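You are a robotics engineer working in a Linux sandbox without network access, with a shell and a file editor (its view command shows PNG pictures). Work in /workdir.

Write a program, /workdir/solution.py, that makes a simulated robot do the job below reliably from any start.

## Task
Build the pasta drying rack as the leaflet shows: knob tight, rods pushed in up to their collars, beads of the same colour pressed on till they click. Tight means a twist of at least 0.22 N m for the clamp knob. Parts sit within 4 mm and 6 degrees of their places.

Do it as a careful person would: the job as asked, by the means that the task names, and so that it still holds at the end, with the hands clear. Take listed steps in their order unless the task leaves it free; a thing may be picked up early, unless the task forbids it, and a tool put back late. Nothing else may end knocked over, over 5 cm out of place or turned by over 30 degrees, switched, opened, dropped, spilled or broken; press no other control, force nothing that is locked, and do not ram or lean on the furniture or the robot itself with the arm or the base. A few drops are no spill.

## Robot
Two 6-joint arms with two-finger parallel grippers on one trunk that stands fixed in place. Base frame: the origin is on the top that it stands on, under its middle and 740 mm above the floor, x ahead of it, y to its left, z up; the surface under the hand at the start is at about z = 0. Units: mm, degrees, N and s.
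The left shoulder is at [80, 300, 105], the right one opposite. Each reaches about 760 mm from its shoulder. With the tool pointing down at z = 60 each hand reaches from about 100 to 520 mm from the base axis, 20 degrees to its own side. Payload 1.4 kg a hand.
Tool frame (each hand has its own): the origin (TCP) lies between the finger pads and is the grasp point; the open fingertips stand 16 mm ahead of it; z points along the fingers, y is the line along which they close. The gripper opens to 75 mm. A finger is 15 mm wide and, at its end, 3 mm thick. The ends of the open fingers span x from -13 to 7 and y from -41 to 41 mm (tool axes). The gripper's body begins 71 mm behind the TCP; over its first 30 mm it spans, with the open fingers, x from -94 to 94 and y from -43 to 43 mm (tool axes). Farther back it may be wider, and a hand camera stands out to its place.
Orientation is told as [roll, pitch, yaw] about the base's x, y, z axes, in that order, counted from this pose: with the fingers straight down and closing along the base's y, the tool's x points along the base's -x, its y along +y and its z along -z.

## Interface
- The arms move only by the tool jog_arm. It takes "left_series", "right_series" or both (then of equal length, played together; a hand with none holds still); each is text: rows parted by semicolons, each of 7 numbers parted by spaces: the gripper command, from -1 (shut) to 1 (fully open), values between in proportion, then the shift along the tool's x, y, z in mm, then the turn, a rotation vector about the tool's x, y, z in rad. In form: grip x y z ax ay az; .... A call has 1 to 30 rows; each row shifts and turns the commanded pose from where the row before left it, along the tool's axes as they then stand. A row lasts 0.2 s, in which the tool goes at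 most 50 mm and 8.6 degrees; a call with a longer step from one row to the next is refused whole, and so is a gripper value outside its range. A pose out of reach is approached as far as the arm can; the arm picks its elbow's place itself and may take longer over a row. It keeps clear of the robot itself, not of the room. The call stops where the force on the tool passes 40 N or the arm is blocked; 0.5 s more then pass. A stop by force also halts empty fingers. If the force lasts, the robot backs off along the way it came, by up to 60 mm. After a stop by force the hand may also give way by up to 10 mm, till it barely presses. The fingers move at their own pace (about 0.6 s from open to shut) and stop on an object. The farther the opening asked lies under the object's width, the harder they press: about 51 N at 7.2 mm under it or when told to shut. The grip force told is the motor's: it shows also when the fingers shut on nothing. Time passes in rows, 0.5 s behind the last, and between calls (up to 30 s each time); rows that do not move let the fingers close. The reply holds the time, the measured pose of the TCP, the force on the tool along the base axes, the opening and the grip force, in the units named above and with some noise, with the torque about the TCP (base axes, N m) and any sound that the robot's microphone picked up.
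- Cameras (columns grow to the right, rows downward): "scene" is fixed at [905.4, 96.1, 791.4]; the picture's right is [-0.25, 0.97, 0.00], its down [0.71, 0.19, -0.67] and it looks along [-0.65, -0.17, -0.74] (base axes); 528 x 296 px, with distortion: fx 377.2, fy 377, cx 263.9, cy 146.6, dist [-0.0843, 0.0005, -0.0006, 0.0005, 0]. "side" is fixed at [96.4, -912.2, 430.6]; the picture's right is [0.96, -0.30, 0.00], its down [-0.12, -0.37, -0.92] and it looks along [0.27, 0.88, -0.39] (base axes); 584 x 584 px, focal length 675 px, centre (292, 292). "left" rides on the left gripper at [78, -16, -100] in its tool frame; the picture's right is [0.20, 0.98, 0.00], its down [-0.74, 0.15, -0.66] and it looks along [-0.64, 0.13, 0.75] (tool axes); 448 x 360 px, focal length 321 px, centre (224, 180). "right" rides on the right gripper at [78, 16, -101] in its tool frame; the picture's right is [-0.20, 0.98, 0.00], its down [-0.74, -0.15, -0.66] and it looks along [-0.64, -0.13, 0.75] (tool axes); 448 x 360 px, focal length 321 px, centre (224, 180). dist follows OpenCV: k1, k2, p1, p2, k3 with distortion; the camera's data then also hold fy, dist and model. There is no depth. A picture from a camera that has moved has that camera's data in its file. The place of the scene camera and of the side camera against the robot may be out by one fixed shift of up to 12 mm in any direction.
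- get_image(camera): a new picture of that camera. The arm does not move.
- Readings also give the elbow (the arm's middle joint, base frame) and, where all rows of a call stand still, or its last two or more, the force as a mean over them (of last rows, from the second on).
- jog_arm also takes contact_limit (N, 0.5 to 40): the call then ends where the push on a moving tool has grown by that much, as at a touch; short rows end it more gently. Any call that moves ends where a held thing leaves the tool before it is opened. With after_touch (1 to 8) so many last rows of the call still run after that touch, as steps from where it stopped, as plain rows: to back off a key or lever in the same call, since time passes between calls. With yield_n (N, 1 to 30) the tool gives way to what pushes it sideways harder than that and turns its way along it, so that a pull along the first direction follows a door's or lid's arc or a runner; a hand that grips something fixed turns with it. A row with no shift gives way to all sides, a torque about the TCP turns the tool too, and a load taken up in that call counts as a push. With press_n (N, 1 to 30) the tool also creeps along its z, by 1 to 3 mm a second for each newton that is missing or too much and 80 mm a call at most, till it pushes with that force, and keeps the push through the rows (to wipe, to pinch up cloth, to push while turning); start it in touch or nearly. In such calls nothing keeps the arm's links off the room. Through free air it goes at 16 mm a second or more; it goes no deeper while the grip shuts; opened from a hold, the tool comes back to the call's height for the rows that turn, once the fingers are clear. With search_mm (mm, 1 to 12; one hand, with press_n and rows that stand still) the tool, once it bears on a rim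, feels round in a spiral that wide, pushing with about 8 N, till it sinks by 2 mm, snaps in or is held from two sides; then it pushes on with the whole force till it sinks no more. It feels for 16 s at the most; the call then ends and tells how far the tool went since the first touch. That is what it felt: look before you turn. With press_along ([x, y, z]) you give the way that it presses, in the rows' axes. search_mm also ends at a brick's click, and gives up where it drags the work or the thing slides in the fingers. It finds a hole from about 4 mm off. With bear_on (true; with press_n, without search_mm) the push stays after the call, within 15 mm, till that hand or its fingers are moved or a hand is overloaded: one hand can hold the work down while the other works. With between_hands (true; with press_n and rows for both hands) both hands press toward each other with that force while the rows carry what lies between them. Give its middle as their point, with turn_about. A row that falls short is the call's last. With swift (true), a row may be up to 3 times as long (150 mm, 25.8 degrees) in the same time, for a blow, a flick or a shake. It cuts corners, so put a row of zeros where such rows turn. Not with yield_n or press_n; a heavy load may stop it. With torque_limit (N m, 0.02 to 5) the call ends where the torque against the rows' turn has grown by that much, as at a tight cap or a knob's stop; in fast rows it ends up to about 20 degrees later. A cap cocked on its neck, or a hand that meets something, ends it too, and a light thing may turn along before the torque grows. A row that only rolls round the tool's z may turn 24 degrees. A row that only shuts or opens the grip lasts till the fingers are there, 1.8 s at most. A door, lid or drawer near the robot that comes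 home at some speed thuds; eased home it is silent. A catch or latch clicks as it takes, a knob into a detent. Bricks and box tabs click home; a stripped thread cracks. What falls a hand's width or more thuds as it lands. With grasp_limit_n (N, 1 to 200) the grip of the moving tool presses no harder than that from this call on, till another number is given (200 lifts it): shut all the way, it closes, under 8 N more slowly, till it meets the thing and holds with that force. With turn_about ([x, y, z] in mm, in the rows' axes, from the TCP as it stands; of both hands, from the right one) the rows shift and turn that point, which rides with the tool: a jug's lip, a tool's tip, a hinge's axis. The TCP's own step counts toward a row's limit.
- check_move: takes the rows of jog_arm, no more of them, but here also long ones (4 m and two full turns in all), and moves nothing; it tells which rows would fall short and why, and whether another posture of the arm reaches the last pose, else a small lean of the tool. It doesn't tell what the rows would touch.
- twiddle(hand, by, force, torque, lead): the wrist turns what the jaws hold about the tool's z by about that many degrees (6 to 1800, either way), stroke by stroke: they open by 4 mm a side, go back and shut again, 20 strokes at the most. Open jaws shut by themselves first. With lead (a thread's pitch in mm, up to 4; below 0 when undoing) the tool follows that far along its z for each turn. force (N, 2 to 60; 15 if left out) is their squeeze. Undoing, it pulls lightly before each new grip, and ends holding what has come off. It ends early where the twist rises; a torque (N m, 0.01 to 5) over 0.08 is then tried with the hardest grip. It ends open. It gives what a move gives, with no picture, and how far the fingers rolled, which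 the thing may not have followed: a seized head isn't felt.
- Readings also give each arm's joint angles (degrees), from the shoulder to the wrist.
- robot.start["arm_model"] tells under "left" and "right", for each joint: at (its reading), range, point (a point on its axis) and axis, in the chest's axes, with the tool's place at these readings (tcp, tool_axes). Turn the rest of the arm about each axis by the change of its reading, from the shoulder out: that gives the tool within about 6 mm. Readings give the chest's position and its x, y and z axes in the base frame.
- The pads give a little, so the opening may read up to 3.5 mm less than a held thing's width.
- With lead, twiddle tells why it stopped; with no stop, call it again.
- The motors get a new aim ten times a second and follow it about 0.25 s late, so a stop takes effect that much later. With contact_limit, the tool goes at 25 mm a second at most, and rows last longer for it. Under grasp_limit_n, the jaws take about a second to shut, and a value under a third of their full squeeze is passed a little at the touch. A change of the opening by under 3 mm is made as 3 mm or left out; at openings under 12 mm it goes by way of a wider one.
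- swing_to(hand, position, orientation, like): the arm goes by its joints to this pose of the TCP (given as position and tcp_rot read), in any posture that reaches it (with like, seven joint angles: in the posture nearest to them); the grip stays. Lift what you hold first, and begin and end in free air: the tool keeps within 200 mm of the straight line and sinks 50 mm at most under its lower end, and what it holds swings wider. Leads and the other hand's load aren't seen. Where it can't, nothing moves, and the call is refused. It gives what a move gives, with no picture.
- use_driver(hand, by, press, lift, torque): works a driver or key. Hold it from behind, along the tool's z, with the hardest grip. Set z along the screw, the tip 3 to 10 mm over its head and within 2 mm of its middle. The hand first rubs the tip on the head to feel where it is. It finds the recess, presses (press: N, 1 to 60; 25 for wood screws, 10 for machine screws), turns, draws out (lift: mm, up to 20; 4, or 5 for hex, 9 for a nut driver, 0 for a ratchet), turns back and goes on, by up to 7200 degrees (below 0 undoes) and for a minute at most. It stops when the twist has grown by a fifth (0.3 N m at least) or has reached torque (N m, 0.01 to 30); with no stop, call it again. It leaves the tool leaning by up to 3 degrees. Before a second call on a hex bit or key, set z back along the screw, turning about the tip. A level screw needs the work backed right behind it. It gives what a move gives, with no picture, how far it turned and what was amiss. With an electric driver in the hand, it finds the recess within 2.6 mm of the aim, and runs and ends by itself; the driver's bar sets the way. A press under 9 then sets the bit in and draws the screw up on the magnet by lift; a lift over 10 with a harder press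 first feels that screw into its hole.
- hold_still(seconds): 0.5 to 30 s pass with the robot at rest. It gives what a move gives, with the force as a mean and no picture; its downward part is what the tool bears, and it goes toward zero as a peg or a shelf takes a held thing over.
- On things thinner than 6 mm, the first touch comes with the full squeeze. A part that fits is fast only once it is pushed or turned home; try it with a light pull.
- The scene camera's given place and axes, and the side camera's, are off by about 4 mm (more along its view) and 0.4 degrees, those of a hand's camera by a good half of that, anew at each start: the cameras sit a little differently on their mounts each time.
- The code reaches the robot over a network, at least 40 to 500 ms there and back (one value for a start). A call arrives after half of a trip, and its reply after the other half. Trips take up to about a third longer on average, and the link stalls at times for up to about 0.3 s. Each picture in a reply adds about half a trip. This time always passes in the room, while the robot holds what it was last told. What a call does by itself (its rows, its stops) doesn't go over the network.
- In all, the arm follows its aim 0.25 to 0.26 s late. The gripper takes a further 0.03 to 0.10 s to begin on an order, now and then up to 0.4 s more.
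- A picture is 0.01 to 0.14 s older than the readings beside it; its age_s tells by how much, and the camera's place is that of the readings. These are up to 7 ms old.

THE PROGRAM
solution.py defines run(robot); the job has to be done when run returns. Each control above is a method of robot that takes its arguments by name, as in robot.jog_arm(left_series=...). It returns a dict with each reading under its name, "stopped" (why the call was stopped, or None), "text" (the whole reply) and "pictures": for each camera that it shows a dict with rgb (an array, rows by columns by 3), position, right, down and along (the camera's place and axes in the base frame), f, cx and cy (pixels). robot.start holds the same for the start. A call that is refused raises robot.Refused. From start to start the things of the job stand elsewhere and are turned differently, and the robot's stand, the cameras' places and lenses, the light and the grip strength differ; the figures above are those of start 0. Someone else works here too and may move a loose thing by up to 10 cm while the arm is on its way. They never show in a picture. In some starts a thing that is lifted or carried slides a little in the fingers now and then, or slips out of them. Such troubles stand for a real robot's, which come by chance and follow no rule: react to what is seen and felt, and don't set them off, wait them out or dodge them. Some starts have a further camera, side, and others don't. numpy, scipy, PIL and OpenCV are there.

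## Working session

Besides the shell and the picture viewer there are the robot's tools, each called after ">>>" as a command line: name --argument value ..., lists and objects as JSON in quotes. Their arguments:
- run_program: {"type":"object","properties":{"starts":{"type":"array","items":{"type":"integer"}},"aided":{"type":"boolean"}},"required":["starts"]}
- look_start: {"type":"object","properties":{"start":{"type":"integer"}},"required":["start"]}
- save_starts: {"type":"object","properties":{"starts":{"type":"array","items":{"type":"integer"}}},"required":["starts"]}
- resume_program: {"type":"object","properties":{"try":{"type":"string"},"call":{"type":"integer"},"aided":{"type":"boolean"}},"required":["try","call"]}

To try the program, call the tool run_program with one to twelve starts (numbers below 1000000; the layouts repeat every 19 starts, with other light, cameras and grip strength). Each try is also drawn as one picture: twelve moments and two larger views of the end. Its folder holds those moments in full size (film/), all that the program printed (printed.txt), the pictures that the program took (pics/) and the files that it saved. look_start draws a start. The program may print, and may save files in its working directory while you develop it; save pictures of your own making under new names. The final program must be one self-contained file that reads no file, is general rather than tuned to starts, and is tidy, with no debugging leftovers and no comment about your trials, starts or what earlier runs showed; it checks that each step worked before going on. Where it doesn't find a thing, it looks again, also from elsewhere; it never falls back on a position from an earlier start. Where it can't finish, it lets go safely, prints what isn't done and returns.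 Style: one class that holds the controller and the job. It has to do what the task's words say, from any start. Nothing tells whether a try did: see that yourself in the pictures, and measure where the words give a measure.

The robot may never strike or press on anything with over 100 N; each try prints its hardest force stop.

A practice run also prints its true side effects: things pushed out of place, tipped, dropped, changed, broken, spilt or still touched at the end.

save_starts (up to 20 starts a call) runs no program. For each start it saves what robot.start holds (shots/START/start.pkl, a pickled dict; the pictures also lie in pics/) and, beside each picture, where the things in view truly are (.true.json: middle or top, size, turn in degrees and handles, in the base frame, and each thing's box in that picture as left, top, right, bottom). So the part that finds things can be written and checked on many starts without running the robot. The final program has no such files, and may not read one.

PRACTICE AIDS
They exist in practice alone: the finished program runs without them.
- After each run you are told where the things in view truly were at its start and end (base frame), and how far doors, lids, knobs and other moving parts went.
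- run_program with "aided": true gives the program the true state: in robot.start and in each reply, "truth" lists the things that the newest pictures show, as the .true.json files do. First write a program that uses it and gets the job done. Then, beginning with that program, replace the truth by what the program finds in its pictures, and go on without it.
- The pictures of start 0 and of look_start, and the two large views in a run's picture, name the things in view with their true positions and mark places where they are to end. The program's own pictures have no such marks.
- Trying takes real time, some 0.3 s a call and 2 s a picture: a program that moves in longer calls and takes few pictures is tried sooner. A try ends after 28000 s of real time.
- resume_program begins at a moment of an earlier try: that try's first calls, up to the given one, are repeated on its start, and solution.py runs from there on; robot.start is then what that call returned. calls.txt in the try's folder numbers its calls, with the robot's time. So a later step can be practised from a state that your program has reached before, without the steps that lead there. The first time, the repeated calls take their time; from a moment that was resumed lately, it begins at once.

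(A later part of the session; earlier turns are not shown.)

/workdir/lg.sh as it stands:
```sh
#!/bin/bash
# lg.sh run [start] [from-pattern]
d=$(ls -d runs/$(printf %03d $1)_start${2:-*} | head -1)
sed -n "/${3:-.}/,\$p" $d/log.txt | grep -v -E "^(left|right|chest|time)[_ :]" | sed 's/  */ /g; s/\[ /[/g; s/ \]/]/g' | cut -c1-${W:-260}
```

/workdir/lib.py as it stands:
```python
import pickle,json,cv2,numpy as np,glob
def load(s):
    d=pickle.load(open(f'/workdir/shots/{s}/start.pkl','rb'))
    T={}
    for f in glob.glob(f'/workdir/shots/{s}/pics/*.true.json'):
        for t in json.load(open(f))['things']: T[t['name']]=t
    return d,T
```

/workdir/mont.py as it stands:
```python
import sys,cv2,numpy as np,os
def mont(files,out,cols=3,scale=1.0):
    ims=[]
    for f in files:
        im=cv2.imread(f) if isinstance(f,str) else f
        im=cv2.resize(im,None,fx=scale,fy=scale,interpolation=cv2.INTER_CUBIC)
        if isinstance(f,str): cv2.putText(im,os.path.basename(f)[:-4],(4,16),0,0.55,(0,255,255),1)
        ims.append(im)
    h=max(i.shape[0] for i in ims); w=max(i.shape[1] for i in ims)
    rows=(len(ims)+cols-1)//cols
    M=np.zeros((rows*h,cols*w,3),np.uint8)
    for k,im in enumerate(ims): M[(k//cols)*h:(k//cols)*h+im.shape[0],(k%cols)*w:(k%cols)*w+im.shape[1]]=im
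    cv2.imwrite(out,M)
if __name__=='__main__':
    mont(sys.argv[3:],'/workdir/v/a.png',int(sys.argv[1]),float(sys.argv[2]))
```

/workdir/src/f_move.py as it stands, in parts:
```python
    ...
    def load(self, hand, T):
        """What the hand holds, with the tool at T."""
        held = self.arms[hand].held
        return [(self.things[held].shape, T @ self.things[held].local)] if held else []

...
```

```bash
cd /workdir; W=170 ./lg.sh 31 29 "STEP tighten_knob" | sed '/STEP fit_rod_blue/q' | grep -E "^#" | grep -v PIC | awk 'NR<22 || (NR>95 && NR<190)' | sed 's/dq\[[^]]*\]//'
```

```text
#142 t232 l 1r d[0.3 0.4 0.4] at[261.5 38. 246.3]  F[0.6 -0.3 -0.6] M[0.0, 0.03, -0.04] g48.1 
#143 t233 l 2r d[1.4 -1.6 -2.4] at[263. 36.4 243.9]  F[0.3 -1.5 1.] M[0.04, 0.04, 0.03] g48.1 
#146 t236 l 7r d[15.2 -20.6 -34.] at[277.8 15.8 208.9]  F[0.4 -0.4 0.7] M[0.05, 0.02, 0.04] g48.1 
#147 t238 l 10r d[-0.4 -2.2 -2.] at[277.4 13.6 206.9]  F[-1.9 4.9 -3.4] M[-0.05, 0.04, -0.08] g48.1 left hand out of reach, approached as far as the 
#148 t241 l 11r d[-0.4 -1. 0.3] at[277. 12.6 207.2]  F[0.1 1.1 -1.] M[-0.02, -0.01, -0.04] g48.1 
#149 t242 l 1r d[-0.5 -0.4 0.] at[276.5 12.2 207.2]  F[0.3 1.1 -0.4] M[-0.03, 0.01, -0.02] g32.1 
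#150 t246 l 18r {'torque_limit': 0.3} d[4.9 2.8 -1.8] at[281.4 15. 205.4]  F[-3.4 1.8 -0.1] M[-0.08, -0.02, 0.07] g32.1 
#151 t247 l 1r d[0.5 1.1 -1.4] at[281.9 16.1 204.]  F[-1.3 1. 0.3] M[-0.07, -0.01, -0.03] g48.1 
#152 t248 l 20r d[-0.7 2.2 -8.8] at[281.2 18.4 195.2]  F[-1. 0.1 -1.4] M[-0.02, -0.01, 0.02] g48.1 left hand out of reach, approached as far as the a
#156 t270 l 96r d[-3.2 -3.7 10.4] at[278. 14.6 205.6]  F[0.5 0.6 -1.] M[-0.03, 0.03, -0.06] g48.1 
#157 t271 l 1r d[-0.3 -0.6 -0.1] at[277.7 14. 205.5]  F[0.4 2.6 -1.2] M[-0.05, 0.03, -0.05] g32.1 
#158 t276 l 19r {'torque_limit': 0.3} d[3.7 0.5 -1.7] at[281.4 14.6 203.8]  F[-2.3 0.9 1.4] M[-0.09, 0.0, 0.04] g32.1 
#159 t277 l 1r d[-1.4 3.2 -6.1] at[280.1 17.8 197.7]  F[-1.5 0.5 -0.6] M[-0.06, 0.01, 0.03] g48.1 
#160 t278 l 19r d[1.8 1.3 0.3] at[281.9 19.1 198.]  F[-1.8 2. -0.5] M[0.03, 0.0, 0.05] g48.1 left hand out of reach, approached as far as the arm can
#164 t300 l 96r d[-3.5 -4.4 7.6] at[278.4 14.7 205.6]  F[-0.1 1.3 -1.3] M[-0.01, -0.01, -0.06] g48.1 
#165 t302 l 1r d[0.9 -0.8 0.2] at[279.3 13.9 205.8]  F[0.5 0.6 -0.2] M[-0.01, -0.05, 0.01] g32.1 
#166 t306 l 18r {'torque_limit': 0.3} d[4.2 -0.1 -1.6] at[283.5 13.7 204.2]  F[-2.7 0.1 0.] M[-0.13, -0.09, 0.05] g32.1 
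#167 t307 l 1r d[-1.3 2.1 -4.1] at[282.2 15.9 200.1]  F[-0.7 -0.6 -0.5] M[-0.07, -0.01, -0.01] g48.1 
#168 t308 l 20r d[0.7 2.4 -4.5] at[282.9 18.2 195.7]  F[0.8 0.4 1.6] M[-0.01, 0.01, 0.04] g48.1 left hand out of reach, approached as far as the arm 
#172 t330 l 96r d[-5.4 -4.2 8.9] at[277.5 14.1 204.5]  F[0.4 0.3 -0.7] M[-0.03, 0.01, -0.03] g48.1 
#173 t332 l 1r d[0.4 -1. 0.5] at[277.9 13.1 205.]  F[0.8 -0.2 0.2] M[0.0, -0.01, -0.02] g32.1 
#298 t771 l 1r d[0.6 0.4 0.3] at[280.4 14.6 199.]  F[0.6 0.9 -0.6] M[0.0, -0.04, 0.01] g32.1 
#299 t775 l 19r {'torque_limit': 0.3} d[2.8 -1.7 -1.1] at[283.2 12.9 197.9]  F[-3.2 0.5 1.1] M[-0.11, -0.04, 0.05] g32.1 
#300 t776 l 1r d[0.1 -0.1 0.1] at[283.2 12.9 197.9]  F[0. -0.8 0.5] M[-0.03, 0.02, 0.03] g48.3 
#301 t777 l 20r d[-1. 4. 0.9] at[282.2 16.8 198.8]  F[-1.8 1.7 -1.5] M[0.03, -0.04, 0.02] g48.3 left hand out of reach, approached as far as the arm 
#305 t799 l 97r d[-2.6 -5. 0.6] at[279.6 11.8 199.4]  F[0.1 0.6 0.1] M[-0.01, -0.01, -0.04] g48.3 
#306 t801 l 1r d[0.1 -0.3 0.3] at[279.7 11.5 199.7]  F[0.7 0.5 0.9] M[0.0, 0.03, 0.02] g32.1 
#307 t807 l 18r {'torque_limit': 0.3} d[2.6 0.6 -0.8] at[282.3 12.1 199.]  F[-2.1 0.5 0.6] M[-0.1, -0.02, 0.18] g32.1 
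#308 t808 l 1r d[0.7 -0. -0.3] at[283. 12.1 198.6]  F[-0.7 -1.2 0.2] M[0.03, 0.07, 0.0] g48.1 
#311 t810 l 20r d[0.6 1.6 -1.4] at[283.5 13.9 197.2]  F[-2. 0.7 -1.2] M[0.0, 0.0, 0.01] g48.1 left hand out of reach, approached as far as the arm ca
#315 t833 l 98r d[-5.5 -1.6 2.4] at[277.9 12.4 199.6]  F[1.3 0.2 -0.2] M[-0.01, 0.03, -0.05] g48.1 
#316 t834 l 1r d[0.3 0.3 0.1] at[278.2 12.6 199.7]  F[-0.4 1.3 0.5] M[-0.03, 0.0, -0.02] g32.1 
#317 t836 l 19r {'torque_limit': 0.3} d[-0.5 0.4 -0.4] at[277.7 13.1 199.3]  F[-0.3 1.8 0.3] M[0.0, 0.01, -0.02] g32.1 stopped in row 4 (left hand): 
#318 t836 l 1r d[-0. 0. 0.1] at[277.7 13.1 199.4]  F[-0.9 0.4 0.5] M[-0.03, 0.0, 0.04] g32.1 
#319 t837 l 1r d[-0.2 -0.1 0.] at[277.5 12.9 199.4]  F[0. 1.2 0.8] M[-0.01, 0.0, -0.03] g48.1 
#322 t840 l 6r d[-1. 0.1 1.2] at[276.4 13.8 200.5]  F[-1. 2.3 -2.1] M[-0.04, 0.0, -0.02] g48.1 left hand out of reach, approached as far as the arm c
#323 t843 l 13r d[-0. -0.1 0.1] at[276.4 13.6 200.6]  F[-0.2 1.7 -1.2] M[0.0, -0.05, -0.05] g48.1 
#324 t844 l 1r d[0.4 -0.7 0.4] at[276.8 12.9 201.]  F[-0.5 -0.1 0.6] M[-0.03, -0.03, -0.02] g32.1 
#325 t846 l 9r d[-1. -1.2 -0.6] at[275.7 11.8 200.4]  F[-0.2 1.8 0.8] M[-0.1, -0.04, -0.08] g32.1 left hand out of reach, approached as far as the ar
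#326 t847 l 7r d[0. -0. 0.] at[275.7 11.8 200.4]  F[0.1 2.1 1.] M[-0.1, -0.02, -0.03] g32.1 left hand out of reach, approached as far as the arm can:
#327 t848 l 5r d[0. -0.1 0.] at[275.8 11.7 200.4]  F[-0.3 1.8 1.2] M[-0.07, -0.01, -0.06] g32.1 left hand out of reach, approached as far as the arm 
#328 t849 l 4r d[0. 0. 0.] at[275.8 11.7 200.4]  F[-0.5 0.4 1.8] M[-0.07, -0.03, -0.08] g32.1 left hand out of reach, approached as far as the arm ca
#329 t850 l 2r d[0. 0. 0.] at[275.8 11.7 200.4]  F[-0.8 2.5 1.] M[-0.05, -0.01, -0.09] g32.1 left hand out of reach, approached as far as the arm can
#330 t851 l 3r d[1. 2.6 -1.2] at[276.8 14.3 199.2]  F[-0.6 -1. 7.9] M[0.0, 0.01, 0.06] g32.1 
#331 t853 l 4r d[0.3 0.6 0.] at[277.1 14.9 199.2]  F[-1.3 -2.3 7.8] M[0.1, -0.04, 0.35] g32.1 
#332 t854 l 5r d[-0.2 -0.4 0.1] at[276.8 14.6 199.4]  F[-0.2 -2.4 9.4] M[0.13, 0.1, 0.44] g32.1 
#333 t856 l 5r d[1.2 0.9 -0.] at[278. 15.5 199.4]  F[-2.8 0.3 5.6] M[0.02, -0.13, 0.56] g32.1 
#334 t857 l 3r d[-0. -0.1 0.1] at[278. 15.4 199.5]  F[-1.4 -0.1 6.4] M[0.01, -0.01, 0.32] g32.1 
#335 t859 l 5r d[0.5 0.3 0.] at[278.5 15.7 199.5]  F[-0.6 -3.4 8.2] M[0.06, -0.02, 0.5] g32.1 
#336 t860 l 3r d[0. 0. -0.1] at[278.6 15.7 199.4]  F[-1.2 -1.3 7.8] M[0.07, -0.02, 0.39] g32.1 
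#337 t862 l 5r d[0.4 -0.1 -0.] at[278.9 15.6 199.4]  F[-2.6 -0.1 6.2] M[-0.01, -0.05, 0.51] g32.1 
#338 t863 l 3r d[-0.3 -0.1 0.] at[278.6 15.5 199.4]  F[-1.5 0.1 6.1] M[-0.04, -0.03, 0.37] g32.1 
#339 t865 l 5r d[0.1 0.3 -0.1] at[278.7 15.8 199.4]  F[-1. -1.5 8.8] M[0.03, 0.02, 0.59] g32.1 
#340 t866 l 3r d[-0.2 -0.1 0.] at[278.5 15.7 199.4]  F[-1. -1.1 8.] M[-0.01, -0.01, 0.43] g32.1 
#341 t868 l 5r d[0.6 0.4 0.1] at[279.1 16.1 199.5]  F[-1.6 -1.2 7.8] M[0.04, -0.07, 0.62] g32.1 
#342 t869 l 3r d[-0.1 -0.1 0.] at[279. 16. 199.5]  F[-0.7 -1.3 7.] M[0.01, -0.01, 0.48] g32.1 
#343 t870 l 3r d[0.3 -0.5 0.6] at[279.3 15.5 200.]  F[-0.1 0. 2.] M[0.0, -0.01, -0.03] g32.1 
#344 t872 l 1r d[-1.4 1.8 -1.6] at[277.9 17.3 198.4]  F[-0.7 0.7 0.6] M[-0.11, -0.03, -0.01] g48.1 
#345 t873 l 3r d[-2. 1.9 -6.9] at[275.9 19.1 191.5]  F[1.2 -4.6 2.6] M[0.07, 0.06, 0.06] g48.1 
#346 t875 l 7r d[-14.6 19. 22.] at[261.4 38.2 213.5]  F[0.7 0.9 -1.3] M[0.0, 0.04, -0.05] g48.1 
```

```bash
cd /workdir; cat off.py | head -50; python3 - <<'E'
import pickle,numpy as np
d=pickle.load(open('runs/031_start29/log.pkl','rb'))
for n,k,kw,r in d['calls']:
    if n in (147,150,151,152,160,322,325,326):
        print(n,[l for l in r['text'].split('\n') if 'reach' in l or 'stopped' in l], r['left_joint angles'], r['right_joint angles'], r['left_position'],r['left_tcp_rot'],r['right_position'])
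E
```

```text
# offline: load the whole source + harness, replay recorded calls
import sys,glob,pickle,os
for _f in sorted(glob.glob('/workdir/src/[a-y]_*.py')): globals().setdefault('_src',[]).append(open(_f).read())
exec(compile(''.join(_src)+open('/workdir/devh.py').read(),'src','exec'))
from mont import mont
from lib import load
from dev import draw,rundir,tpose
from shapes_dev import NAMES
LOG=sys.stdout; CKS=False
def runlog(n,st=None):
    L=pickle.load(open(rundir(n,st)+'/log.pkl','rb'))
    for c in L['calls']:
        for p in c[3].get('pictures',{}).values():
            if 'jpg' in p: p['rgb']=cv2.imdecode(p['jpg'],1)
    return L
class Replay:
    Refused=RuntimeError
    def __init__(s,L): s.start=L['start']; s.it=iter(L['calls']); s.fake=not any(c[2].get('camera')=='scene' for c in L['calls'])
    def __getattr__(s,k):
        def call(**kw):
            if kw.get('camera')=='scene' and s.fake: return s.start
            c=next(s.it); assert c[1]==k,(c[0],c[1],k); return c[3]
        return call
def truth_poses(t):
    o={NAMES[n][0]:tpose(v,NAMES[n][2],NAMES[n][1]) for n,v in t.items() if n in NAMES}
    if 'pasta drying rack leaflet' in t: o['leaflet']=tpose(t['pasta drying rack leaflet'],0,90)@pose((-96.5,0,0))
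    return o
def overlay(L,n,marks=None,scale=1,crop=None,gamma=.7):
    c=[c for c in L['calls'] if c[0]==n][0]; cam=c[2]['camera']; v=SimpleNamespace(rgb=c[3]['pictures'][cam]['rgb']); it=[]
    for name,ok,px,sup in (L['marks'] if marks is None else marks).get(n,[]):
        it+=[(px[sup>.25],(255,0,0) if ok else (255,255,0)),(px[sup<=.25],(0,0,255))]
    im=draw(v,it,scale,crop,gamma,cam in HANDS); cv2.putText(im,'%d %s'%(n,cam),(4,16),0,.55,(0,255,255),2); return im
def ck(n,tag,st=None):
    k,d=pickle.load(open(rundir(n,st)+'/ck_%s.pkl'%tag,'rb')); c=Dev.__new__(Dev); c.__dict__.update(d); upgrade(c); return c
def errors(c,T):
    o=[]
    for n,P in T.items():
        if not c.known(n): o.append(n+' MISSING'); continue
        per=1 if n in('disc','knob') else 180 if n in ('base','post') else 360
        o.append('%s %s %.0f'%(n,(c.place(n)-P)[:3,3].round().astype(int),wrap(yaw_of(c.place(n))-yaw_of(P),per)))
    return ' | '.join(o)
147 ['left hand out of reach, approached as far as the arm can: row 8 (row 8: the arm would meet the other arm; short by 1.0 mm and 5.0 degrees)'] [59.7, 5.5, 0.0, 82.5, 67.9, 115.8, 46.5] [37.9, -11.5, 0.0, 85.2, 76.9, 66.4, -37.1] [277.8, 13.3, 206.9] [-1.5, -34.7, -7.2] [248.4, -99.8, 266.4]
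150 [] [42.6, 15.6, 0.0, 69.4, 85.7, 55.6, -71.8] [37.9, -11.5, 0.0, 85.2, 76.9, 66.4, -37.1] [280.4, 16.3, 206.7] [-1.4, -35.5, -116.9] [248.4, -99.7, 266.5]
151 [] [42.7, 15.5, 0.0, 69.6, 85.6, 56.1, -71.7] [37.9, -11.5, 0.0, 85.2, 76.9, 66.4, -37.1] [280.8, 17.5, 205.0] [-1.5, -34.9, -116.8] [248.4, -99.7, 266.5]
152 ['left hand out of reach, approached as far as the arm can: row 2 (row 2: joint 4 at its end (1 is at the shoulder); short by 2.0 mm and 4.0 degrees)'] [42.5, 17.1, 0.0, 69.5, 87.5, 56.1, -75.4] [37.9, -11.5, 0.0, 85.2, 76.9, 66.4, -37.1] [280.3, 19.9, 196.4] [-2.8, -34.3, -118.9] [248.4, -99.6, 266.5]
160 ['left hand out of reach, approached as far as the arm can: row 1 (row 1: joint 4 at its end (1 is at the shoulder); short by 3.0 mm and 4.0 degrees)'] [42.4, 16.7, 0.0, 69.4, 87.5, 56.1, -75.5] [37.9, -11.5, 0.0, 85.2, 76.8, 66.4, -37.2] [281.0, 20.6, 199.2] [-2.0, -34.4, -119.2] [248.4, -99.5, 266.6]
322 ['left hand out of reach, approached as far as the arm can: row 4 (row 4: the arm would meet the other arm; short by 1.0 mm and 7.0 degrees)'] [59.6, 4.0, 0.0, 85.9, 64.7, 114.8, 43.9] [38.1, -11.5, 0.0, 85.1, 76.7, 66.3, -37.4] [276.8, 13.5, 200.4] [-1.7, -34.9, -9.5] [248.5, -98.5, 267.0]
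325 ['left hand out of reach, approached as far as the arm can: row 9 (row 9: the arm would meet the other arm; short by 3.0 mm and 1.0 degrees)'] [58.9, 2.6, 0.0, 87.8, 61.5, 111.6, 36.2] [38.0, -11.5, 0.0, 85.1, 76.7, 66.3, -37.4] [276.9, 12.3, 200.5] [-1.2, -34.9, -16.8] [248.5, -98.5, 267.0]
326 ['left hand out of reach, approached as far as the arm can: row 1 (row 1: the arm would meet the other arm; short by 3.0 mm and 1.0 degrees)'] [58.9, 2.6, 0.0, 87.7, 61.5, 111.6, 36.2] [38.0, -11.5, 0.0, 85.1, 76.7, 66.3, -37.4] [276.9, 12.3, 200.5] [-1.2, -34.9, -16.8] [248.5, -98.5, 267.0]
```

```bash
cd /workdir; python3 - <<'E'
import pickle,numpy as np
d=pickle.load(open('runs/031_start29/log.pkl','rb'))
print(d['start']['arm_model']['left']['range'])
E
W=190 ./lg.sh 31 29 "STEP fit_rod_blue" | sed '/STEP fit_rod_green/q' | sed 's/dq\[[^]]*\]//' | grep -v -E "^ (tray|holder|base|post)" | sed -n '14,130p'
```

```text
[[-148.0, 173.0], [-88.0, 118.0], [0.0, 0.0], [2.0, 175.0], [-88.0, 88.0], [2.0, 178.0], [-118.0, 118.0]]
#359 t891 PIC right
 blue rod True m0.81 n75 d[0.2 1.2 1.3] [0. -0. -0.1] -> [247.8 -270.2 58.1] y11.0 t0.2
#360 t895 r 10r d[128.1 139.1 92.3] at[385. -178. 150.4]  F[-2.2 -1.2 -1.5] M[0.01, -0.02, 0.03] g8.9 
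#361 t899 l 16r d[94.1 -195.5 9.1] at[337.8 142.2 219.5]  F[2.9 2.4 2.3] M[-0.01, 0.03, -0.04] g48.1 
#362 t899 PIC left
 beam True m0.87 n257 d[-0.7 -0.3 -0.3] [0.3 0.1 -0.9] -> [279. 12.1 151.2] y4.9 t0.7
 blue rod True m0.66 n140 d[-0.1 -0.1 0.6] [0.1 -0. 0.] -> [380.3 -130.4 150.8] y5.7 t9.5
#363 t899 PIC right
 blue rod True m0.92 n75 d[0.2 -0.1 0.1] [-0.1 -0. -0.1] -> [380.1 -131. 150.3] y5.7 t9.5
#364 t902 r 6r d[-2.3 12.7 0.3] at[382.5 -165.8 150.5]  F[-1.1 -1.6 -0.4] M[-0.01, 0.01, 0.03] g8.9 
#365 t904 r 8r d[0.8 16.2 1.9] at[383.3 -149.7 152.4]  F[-0.3 0.1 0.4] M[0.02, 0.03, 0.03] g8.9 
#366 t904 PIC left
 beam True m0.86 n261 d[0.3 -0.4 -0.1] [-0. 0.2 1.1] -> [279.3 11.8 151.2] y5.8 t0.9
 blue rod True m0.69 n143 d[-0.5 -0.1 0.] [-0.1 0. -0.1] -> [378.9 -102.1 152.2] y5.0 t9.4
#367 t904 PIC right
 blue rod True m0.92 n75 d[0.1 -0. -0.] [-0.1 -0. -0.1] -> [378.6 -102.7 151.7] y5.1 t9.5
#368 t907 r 8r d[0.2 7.6 1.7] at[383. -142.6 153.3]  F[-1.6 -2.8 -0.6] M[0.11, 0.05, 0.02] g8.9 
#369 t909 r 5r d[2.2 -7.2 -3.] at[385.2 -149.8 150.2]  F[2.9 1.8 2.3] M[-0.05, 0.01, 0.0] g8.9 
#370 t911 r 7r d[-1.8 7.8 3.5] at[383.5 -142. 153.8]  F[-1.3 -2.2 -0.6] M[0.09, 0.01, 0.05] g8.9 
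#371 t912 r 5r d[2.6 -7.9 -3.5] at[386. -149.9 150.3]  F[0.7 1.2 0.8] M[-0.03, -0.04, 0.0] g8.9 
#372 t915 r 8r d[-1.8 8.2 2.1] at[384.2 -141.7 152.4]  F[-1. -2.4 0.5] M[0.08, 0.03, 0.01] g8.9 
#373 t916 r 5r d[2.6 -7.9 -1.5] at[386.9 -149.6 150.9]  F[3.8 2.8 2.7] M[-0.08, 0.04, -0.05] g8.9 
#374 t916 PIC left
 beam True m0.87 n258 d[-0.2 -0.3 -0.2] [0. 0. 0.3] -> [279.2 11.7 151.2] y6.1 t0.9
 blue rod True m0.69 n142 d[-0.8 -0.1 0.1] [0.1 0.1 -0.1] -> [381.3 -102.2 150.5] y6.1 t9.0
#375 t916 PIC right
 blue rod True m0.91 n75 d[0.2 -0. 0.1] [0. -0. -0.1] -> [381.4 -104. 150.3] y5.9 t9.2
#376 t918 r 2r d[-1. -0.4 0.7] at[385.4 -151.9 150.7]  F[-0.2 0.4 0.2] M[0.01, 0.0, -0.02] g8.9 
#377 t921 r 8r d[-0.7 11. 2.9] at[384.7 -140.9 153.6]  F[-1.3 -3. -0.7] M[0.09, 0.04, 0.02] g8.9 
#378 t922 r 5r d[2.2 -8.9 -4.] at[386.9 -149.8 149.6]  F[-3.7 -1.5 -2.5] M[0.01, -0.03, -0.02] g8.9 
#379 t925 r 8r d[-1.2 9.3 2.9] at[385.7 -140.6 152.6]  F[-1.6 -2.7 -0.8] M[0.12, 0.0, 0.09] g8.9 
#380 t926 r 5r d[2.3 -8.6 -0.9] at[388.1 -149.2 151.7]  F[0.9 0.8 0.5] M[-0.04, 0.0, 0.02] g8.9 
#381 t928 r 7r d[-1.5 8.5 2.7] at[386.6 -140.7 154.4]  F[-0.8 -3.1 -0.1] M[0.12, -0.02, 0.12] g8.9 
#382 t930 r 5r d[0.4 -8.5 -3.6] at[387. -149.2 150.8]  F[1.2 0.7 0.3] M[-0.03, 0.02, -0.04] g8.9 
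#383 t930 PIC left
 beam True m0.87 n256 d[-0.1 -0.2 0.1] [0.1 -0. 0.4] -> [279.2 11.4 151.3] y6.4 t0.9
 blue rod True m0.73 n120 d[0. -0.1 0.4] [-0.1 -0. -0.] -> [381.6 -101.7 150.7] y6.4 t9.1
#384 t930 PIC right
 blue rod True m0.91 n75 d[0.2 -0. 0.] [0.1 -0. -0.1] -> [381.8 -103.1 150.7] y6.3 t9.2
#385 t932 r 2r d[0.5 0.3 -0.3] at[387.5 -150.3 150.5]  F[0.2 0.5 1.] M[-0.02, 0.08, -0.02] g8.9 
#386 t934 r 8r d[-0.6 9.5 1.3] at[386.9 -140.7 151.8]  F[-1.8 -2.5 -0.9] M[0.05, -0.04, 0.06] g8.9 
#387 t936 r 5r d[1.5 -7.4 -2.7] at[388.4 -148.1 149.1]  F[0.3 0.5 0.4] M[0.01, 0.05, 0.02] g8.9 
#388 t938 r 7r d[-1.1 8. 2.5] at[387.3 -140.1 151.6]  F[-1.1 -4.2 -1.3] M[0.05, -0.05, 0.06] g8.9 
#389 t940 r 6r d[-1.9 -9.4 -0.8] at[385.4 -149.5 150.9]  F[1.1 1.1 0.4] M[-0.05, 0.06, -0.04] g8.9 
#390 t942 r 8r d[-1.3 9.2 2.5] at[384.1 -140.3 153.3]  F[-0.2 -3. -1.] M[0.12, 0.03, 0.04] g8.9 
#391 t944 r 6r d[3.8 -8.3 -4.4] at[388. -148.5 148.9]  F[-2.4 -0.5 -2.6] M[-0.01, -0.04, 0.04] g8.9 
#392 t944 PIC left
 beam True m0.88 n256 d[0. 0.1 -0.] [0.1 0. 0.3] -> [279.1 11.5 151.3] y6.7 t0.9
 blue rod True m0.70 n120 d[-0.1 -0. 0.2] [0.1 -0. 0.] -> [382.3 -101.1 149.2] y6.6 t8.9
#393 t944 PIC right
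 blue rod True m0.92 n75 d[0.2 -0. 0.] [0. -0. -0.1] -> [382.5 -102.7 149.] y6.5 t9.0
#394 t946 r 2r d[0.2 -0. 0.7] at[388.1 -150.2 149.3]  F[0.9 0.6 -0.3] M[0.02, -0.03, -0.01] g8.9 
#395 t948 r 8r d[0.2 10.3 2.5] at[388.3 -139.9 151.8]  F[1.8 -0.7 0.9] M[0.05, 0.01, 0.0] g8.9 
#396 t950 r 5r d[2.1 -7.8 -3.2] at[390.4 -147.7 148.7]  F[1.1 1.1 0.2] M[0.03, -0.02, 0.05] g8.9 
!!! FAIL the blue rod is stuck in its hole
=== RECOVER
 TRUTH post [279 11 99] y-82 t1 e[0 1 0] | beam [280 11 151] y-82 t1 e[-1 0 0] | disc [280 11 170] y-149 t1 e[0 1 1] | green rod [398 -243 29] y11 t90 e[-3 0 0] | blue rod [384 -101 149] y16
#397 t951 l 1r d[1.1 0.7 -1.8] at[338.7 141.3 217.7]  F[0.6 -0.1 0.3] M[-0.06, -0.02, 0.02] g48.1 
#397 t951 r 1r d[0.3 -0.3 -0.1] at[390.7 -148. 148.6]  F[-0.7 -0.4 -0.7] M[0.01, 0.02, 0.04] g8.9 
#398 t953 r 7r d[4.9 -24.3 -0.5] at[395.5 -172.3 148.2]  F[1.3 1.8 0.9] M[0.0, -0.01, 0.0] g8.9 
#399 t954 r 1r d[-4.1 -1.7 -1.2] at[391.5 -173.9 146.9]  F[2.9 1.5 1.9] M[-0.05, -0.04, 0.0] g8.9 
#400 t956 l 3r d[-1.4 -0.3 -1.4] at[337.4 140.9 216.2]  F[3.6 -0.9 1.5] M[0.01, 0.0, -0.02] g48.1 
#401 t956 PIC left
 beam True m0.88 n240 d[-0. 0.2 -0.2] [0.1 -0.1 0.3] -> [279.1 11.7 151.2] y6.9 t0.8
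 blue rod True m0.69 n131 d[-0.2 -0. 0.2] [0.1 0. -0.] -> [385.4 -127. 146.5] y6.8 t8.6
#402 t956 PIC right
 blue rod True m0.91 n75 d[0.2 -0. -0.] [0. -0. -0.1] -> [385.1 -128.3 146.4] y6.8 t8.8
#403 t958 r 6r d[-2.3 12.8 4.8] at[388.5 -162.8 151.1]  F[-1.6 -1.5 -0.9] M[0.04, -0.02, 0.01] g8.9 
#404 t960 r 8r d[-2.2 17.1 -1.4] at[386.4 -145.8 149.7]  F[-1.7 -1.6 -1.] M[0.02, -0.04, 0.0] g8.9 
#405 t960 PIC left
 beam True m0.89 n241 d[0.2 -0.3 -0.1] [-0. 0. 0.6] -> [279.3 11.5 151.2] y7.4 t0.8
 blue rod True m0.68 n110 d[0.4 0.1 0.2] [0.1 -0. 0.] -> [380.9 -98.4 150.1] y6.8 t9.3
#406 t960 PIC right
 blue rod True m0.92 n75 d[0.2 0. -0.] [0. -0. -0.1] -> [380.7 -99. 149.4] y6.9 t9.3
#407 t963 r 7r d[-0.5 6.1 2.9] at[385.9 -140.4 152.]  F[-0.6 -4.1 0.6] M[0.17, 0.05, 0.02] g8.9 
#408 t965 r 5r d[2.7 -5.6 -3.] at[388.7 -146. 149.1]  F[1.3 1.5 1.1] M[0.0, -0.03, -0.03] g8.9 
#409 t967 r 7r d[-2.8 6.5 2.7] at[385.8 -139.5 151.8]  F[-1.5 -3.7 -1.4] M[0.21, 0.01, 0.05] g8.9 
#410 t969 r 5r d[4. -7.4 -2.6] at[389.8 -146.9 149.2]  F[2.7 2.7 1.6] M[-0.05, 0.03, -0.05] g8.9 
#411 t971 r 7r d[-1.8 7.5 1.9] at[388. -139.4 151.]  F[0.2 -1.7 -0.8] M[0.09, 0.02, 0.02] g8.9 
#412 t972 r 5r d[1.9 -7.5 -1.5] at[389.8 -147. 149.5]  F[1.3 1.3 0.3] M[-0.01, 0.03, -0.01] g8.9 
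#413 t972 PIC left
 beam True m0.88 n239 d[-0.1 -0. -0.1] [0.1 -0. 0.1] -> [279.1 11.4 151.1] y7.4 t0.9
 blue rod True m0.68 n120 d[-0.4 -0. 0.1] [0. 0. 0.1] -> [383.6 -99.7 149.6] y7.2 t9.0
#414 t972 PIC right
 blue rod True m0.90 n75 d[0.2 -0.1 0.] [0.1 0. -0.2] -> [383.4 -101.5 149.6] y7.2 t9.0
#415 t974 r 2r d[0.4 0.1 -0.] at[389.8 -148.7 149.3]  F[0.6 1.4 -0.1] M[-0.01, 0.01, 0.02] g8.9 
#416 t977 r 8r d[-1.6 9.8 2.4] at[388.2 -139. 151.7]  F[-0.6 -2.7 -0.8] M[0.11, 0.07, 0.01] g8.9 
#417 t978 r 5r d[1.5 -8.3 -2.9] at[389.7 -147.3 148.8]  F[0.8 0.8 1.1] M[-0.04, 0.0, -0.08] g8.9 
#418 t980 r 7r d[-3.1 8.8 2.1] at[386.7 -138.5 150.9]  F[-0.8 -2.1 0.3] M[0.15, 0.09, 0.01] g8.9 
#419 t982 r 5r d[0.8 -7.7 -1.8] at[387.5 -146.2 149.1]  F[1.2 1.2 0.1] M[0.0, -0.03, -0.01] g8.9 
#420 t984 r 7r d[-1.4 7.4 2.9] at[386.1 -138.8 151.9]  F[-1.6 -3.9 -0.3] M[0.17, 0.05, 0.04] g8.9 
#421 t986 r 5r d[2.3 -7.8 -3.4] at[388.4 -146.6 148.5]  F[3.1 2.5 2.5] M[-0.06, 0.01, -0.02] g8.9 
#422 t986 PIC left
 beam True m0.88 n239 d[-0.1 -0.1 -0.1] [0. -0. 0.4] -> [279.1 11.3 151.1] y7.7 t0.8
 blue rod True m0.69 n119 d[-0.3 0.1 0.1] [0.2 0. 0.1] -> [382.2 -99.3 148.8] y7.2 t8.9
#423 t986 PIC right
 blue rod True m0.92 n75 d[0.2 -0. 0.] [0.1 0. -0.1] -> [382. -100.6 148.6] y7.1 t9.1
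#424 t988 r 3r d[0.7 0.1 0.9] at[388.7 -147.9 149.1]  F[1.3 0.7 0.6] M[0.01, -0.01, -0.04] g8.9 
#425 t990 r 8r d[-1.5 10. 2.7] at[387.2 -137.9 151.7]  F[-2. -2.1 -1.] M[0.14, 0.0, 0.01] g8.9 
#426 t992 r 5r d[3.2 -8.1 -2.7] at[390.4 -146. 149.1]  F[1. 0.5 0.5] M[-0.02, 0.04, -0.01] g8.9 
#427 t994 r 7r d[-1.9 8.2 2.6] at[388.4 -137.8 151.7]  F[-2.3 -3.5 -1.5] M[0.13, 0.0, 0.03] g8.9 
#428 t996 r 5r d[1.8 -8. -0.3] at[390.3 -145.8 151.4]  F[0.9 0.3 0.4] M[-0.01, -0.03, -0.03] g8.9 
#429 t998 r 7r d[-4.1 12.2 1.1] at[386.2 -133.6 152.5]  F[-0.8 -1.6 -0.6] M[-0.04, -0.02, 0.02] g8.9 
#430 t998 PIC left
 beam True m0.83 n273 d[-0.2 4.1 0.1] [-1.3 -0.1 0.4] -> [278.4 14.5 151.1] y8.0 t1.1
 blue rod True m0.71 n113 d[0.3 0. 0.2] [0.1 -0. -0.1] -> [380.1 -86.3 152.6] y7.6 t9.0
#431 t998 PIC right
 blue rod True m0.93 n75 d[0.2 -0. 0.] [0.1 0. -0.1] -> [380.1 -87.3 152.1] y7.7 t9.0
#432 t1000 r 5r d[3.8 -9.8 -0.1] at[390.3 -144.4 151.9]  F[0.7 0.6 -0.8] M[0.05, -0.05, 0.0] g8.9 
#433 t1000 PIC left
 beam True m0.88 n245 d[0.2 -3. -0.2] [0.5 0. -0.8] -> [279. 12.2 151.1] y7.4 t0.9
 blue rod True m0.66 n121 d[-0.4 -0. 0.1] [0.1 0. -0.] -> [383.5 -97.1 151.5] y8.1 t9.3
#434 t1000 PIC right
 blue rod True m0.91 n74 d[0.2 -0.1 0.1] [0.1 0. -0.1] -> [383.2 -98.6 151.6] y8.0 t9.4
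#435 t1002 r 3r d[-1.1 -1.8 -1.5] at[388.7 -147.7 150.4]  F[2.3 1.5 0.7] M[-0.06, 0.01, -0.02] g8.9 
#436 t1004 r 8r d[-2.4 9.9 3.4] at[386.3 -137.8 153.7]  F[3.8 -0.9 2.] M[0.15, 0.07, 0.01] g8.9 
#437 t1006 r 5r d[1.4 -8.4 -1.9] at[387.7 -146.2 151.8]  F[1.7 1.1 0.3] M[-0.03, -0.04, -0.03] g8.9 
```

```bash
cd /workdir; cat dev.py | head -40; python3 - <<'E'
import pickle,numpy as np
d=pickle.load(open('runs/031_start29/log.pkl','rb'))
for n,k,kw,r in d['calls']:
    if n in (366,374,383,392,405,413,422,430):
        tr=r['truth']; tr=tr['things'] if isinstance(tr,dict) else tr
        for t in tr:
            if t['name'] in('blue drying rod','pasta rack beam'): print(n,{k:v for k,v in t.items() if k not in('box',)})
E
```

```text
import sys,pickle,glob,json
for _f in sorted(glob.glob('/workdir/src/[a-d]_*.py')): exec(compile(open(_f).read(),_f,'exec'))
from scipy.optimize import least_squares
from mont import mont
from lib import load
np.set_printoptions(linewidth=200,suppress=True,precision=2)
def rundir(n,st=None): return glob.glob(f'/workdir/runs/{int(n):03d}_start{"*" if st is None else st}')[0]
def runlog(n,st=None): return pickle.load(open(rundir(n,st)+'/log.pkl','rb'))
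mkview=new_view
def tpose(t,z=None,dy=0):
    c=t['centre']; return flat(c[0],c[1],c[2] if z is None else z,t['yaw']+dy)
def draw(view,items,scale=2,crop=None,gamma=0.7,flip=True):
    im=(255*(view.rgb[:,:,::-1]/255.)**gamma).astype(np.uint8)
    im=cv2.resize(im,None,fx=scale,fy=scale,interpolation=cv2.INTER_CUBIC)
    for it in items:
        if isinstance(it[0],np.ndarray): px,col=it
        else:
            sh,T,col=it
            P,M,_=visible_edges(sh,apply(inv(T),view.T[:3,3])); P=apply(T,P)
            P=P[~hidden(view.T[:3,3],P,[(sh,T,-0.3)])]; px=project(view,P)
        for u in px:
            if np.abs(u).max()<2000: cv2.circle(im,tuple(((u+.5)*scale*16-8).astype(int)),12,col,-1,cv2.LINE_AA,4)
    if crop is not None:
        x,y,w,h=[int(c*scale) for c in crop]; x=int(np.clip(x-w//2,0,im.shape[1]-w)); y=int(np.clip(y-h//2,0,im.shape[0]-h)); im=im[y:y+h,x:x+w]
    return np.ascontiguousarray(im[::-1,::-1] if flip else im)
366 {'name': 'pasta rack beam', 'centre': [279.0, 10.0, 151.0], 'size': [30.0, 216.0, 26.0], 'yaw': -83.0, 'tilt': 0, 'foot_top_z': [138.0, 164.0]}
366 {'name': 'blue drying rod', 'centre': [378.0, -103.0, 152.0], 'size': [22.0, 22.0, 240.0], 'yaw': 158.0, 'tilt': 91, 'foot_top_z': [140.0, 164.0]}
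374 {'name': 'pasta rack beam', 'centre': [279.0, 10.0, 151.0], 'size': [30.0, 216.0, 26.0], 'yaw': -83.0, 'tilt': 0, 'foot_top_z': [138.0, 164.0]}
374 {'name': 'blue drying rod', 'centre': [381.0, -103.0, 151.0], 'size': [22.0, 22.0, 240.0], 'yaw': 167.0, 'tilt': 90, 'foot_top_z': [139.0, 162.0]}
383 {'name': 'pasta rack beam', 'centre': [278.0, 10.0, 151.0], 'size': [30.0, 216.0, 26.0], 'yaw': -83.0, 'tilt': 0, 'foot_top_z': [138.0, 164.0]}
383 {'name': 'blue drying rod', 'centre': [381.0, -102.0, 151.0], 'size': [22.0, 22.0, 240.0], 'yaw': 144.0, 'tilt': 91, 'foot_top_z': [138.0, 163.0]}
392 {'name': 'pasta rack beam', 'centre': [278.0, 10.0, 151.0], 'size': [30.0, 216.0, 26.0], 'yaw': -82.0, 'tilt': 0, 'foot_top_z': [138.0, 164.0]}
392 {'name': 'blue drying rod', 'centre': [382.0, -102.0, 149.0], 'size': [22.0, 22.0, 240.0], 'yaw': 179.0, 'tilt': 90, 'foot_top_z': [138.0, 160.0]}
405 {'name': 'pasta rack beam', 'centre': [278.0, 11.0, 151.0], 'size': [30.0, 216.0, 26.0], 'yaw': -82.0, 'tilt': 0, 'foot_top_z': [138.0, 164.0]}
405 {'name': 'blue drying rod', 'centre': [381.0, -99.0, 150.0], 'size': [22.0, 22.0, 240.0], 'yaw': 177.0, 'tilt': 90, 'foot_top_z': [138.0, 161.0]}
413 {'name': 'pasta rack beam', 'centre': [278.0, 11.0, 151.0], 'size': [30.0, 216.0, 26.0], 'yaw': -82.0, 'tilt': 0, 'foot_top_z': [138.0, 164.0]}
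413 {'name': 'blue drying rod', 'centre': [383.0, -101.0, 150.0], 'size': [22.0, 22.0, 240.0], 'yaw': 168.0, 'tilt': 90, 'foot_top_z': [138.0, 161.0]}
422 {'name': 'pasta rack beam', 'centre': [278.0, 11.0, 151.0], 'size': [30.0, 216.0, 26.0], 'yaw': -81.0, 'tilt': 0, 'foot_top_z': [138.0, 164.0]}
422 {'name': 'blue drying rod', 'centre': [382.0, -100.0, 149.0], 'size': [22.0, 22.0, 240.0], 'yaw': -169.0, 'tilt': 90, 'foot_top_z': [138.0, 160.0]}
430 {'name': 'pasta rack beam', 'centre': [278.0, 15.0, 151.0], 'size': [30.0, 216.0, 26.0], 'yaw': -81.0, 'tilt': 2, 'foot_top_z': [138.0, 164.0]}
430 {'name': 'blue drying rod', 'centre': [380.0, -88.0, 152.0], 'size': [22.0, 22.0, 240.0], 'yaw': 156.0, 'tilt': 90, 'foot_top_z': [141.0, 164.0]}
```

```bash
cd /workdir; cat cr.py | head -30; python3 cr.py 31 29 4 4 366:"blue rod",110,70 374:"blue rod",110,70 383:"blue rod",110,70 392:"blue rod",110,70 2>&1 | tail -3
```

```text
# cr.py run start cols scale n:x,y,w,h ...   (x,y in the picture as stored; 'n:name' centres on a tracked thing)
from off import *
L=runlog(sys.argv[1],sys.argv[2]); ims=[]
for a in sys.argv[5:]:
    n,r=a.split(':'); n=int(n); r=r.split(',')
    if r[0][0].isalpha():
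        px=[m[2] for m in L['marks'][n] if m[0]==r[0].replace('_',' ')][-1]; r=[*((px.min(0)+px.max(0))/2),*r[1:]]
    crop=[float(x) for x in r]
    for m in ([{},None] if os.environ.get('BOTH') else [{} if os.environ.get('RAW') else None]): ims.append(overlay(L,n,m,float(sys.argv[4]),crop,float(os.environ.get('G',.7))))
mont(ims,'v/a.png',int(sys.argv[3]))
```

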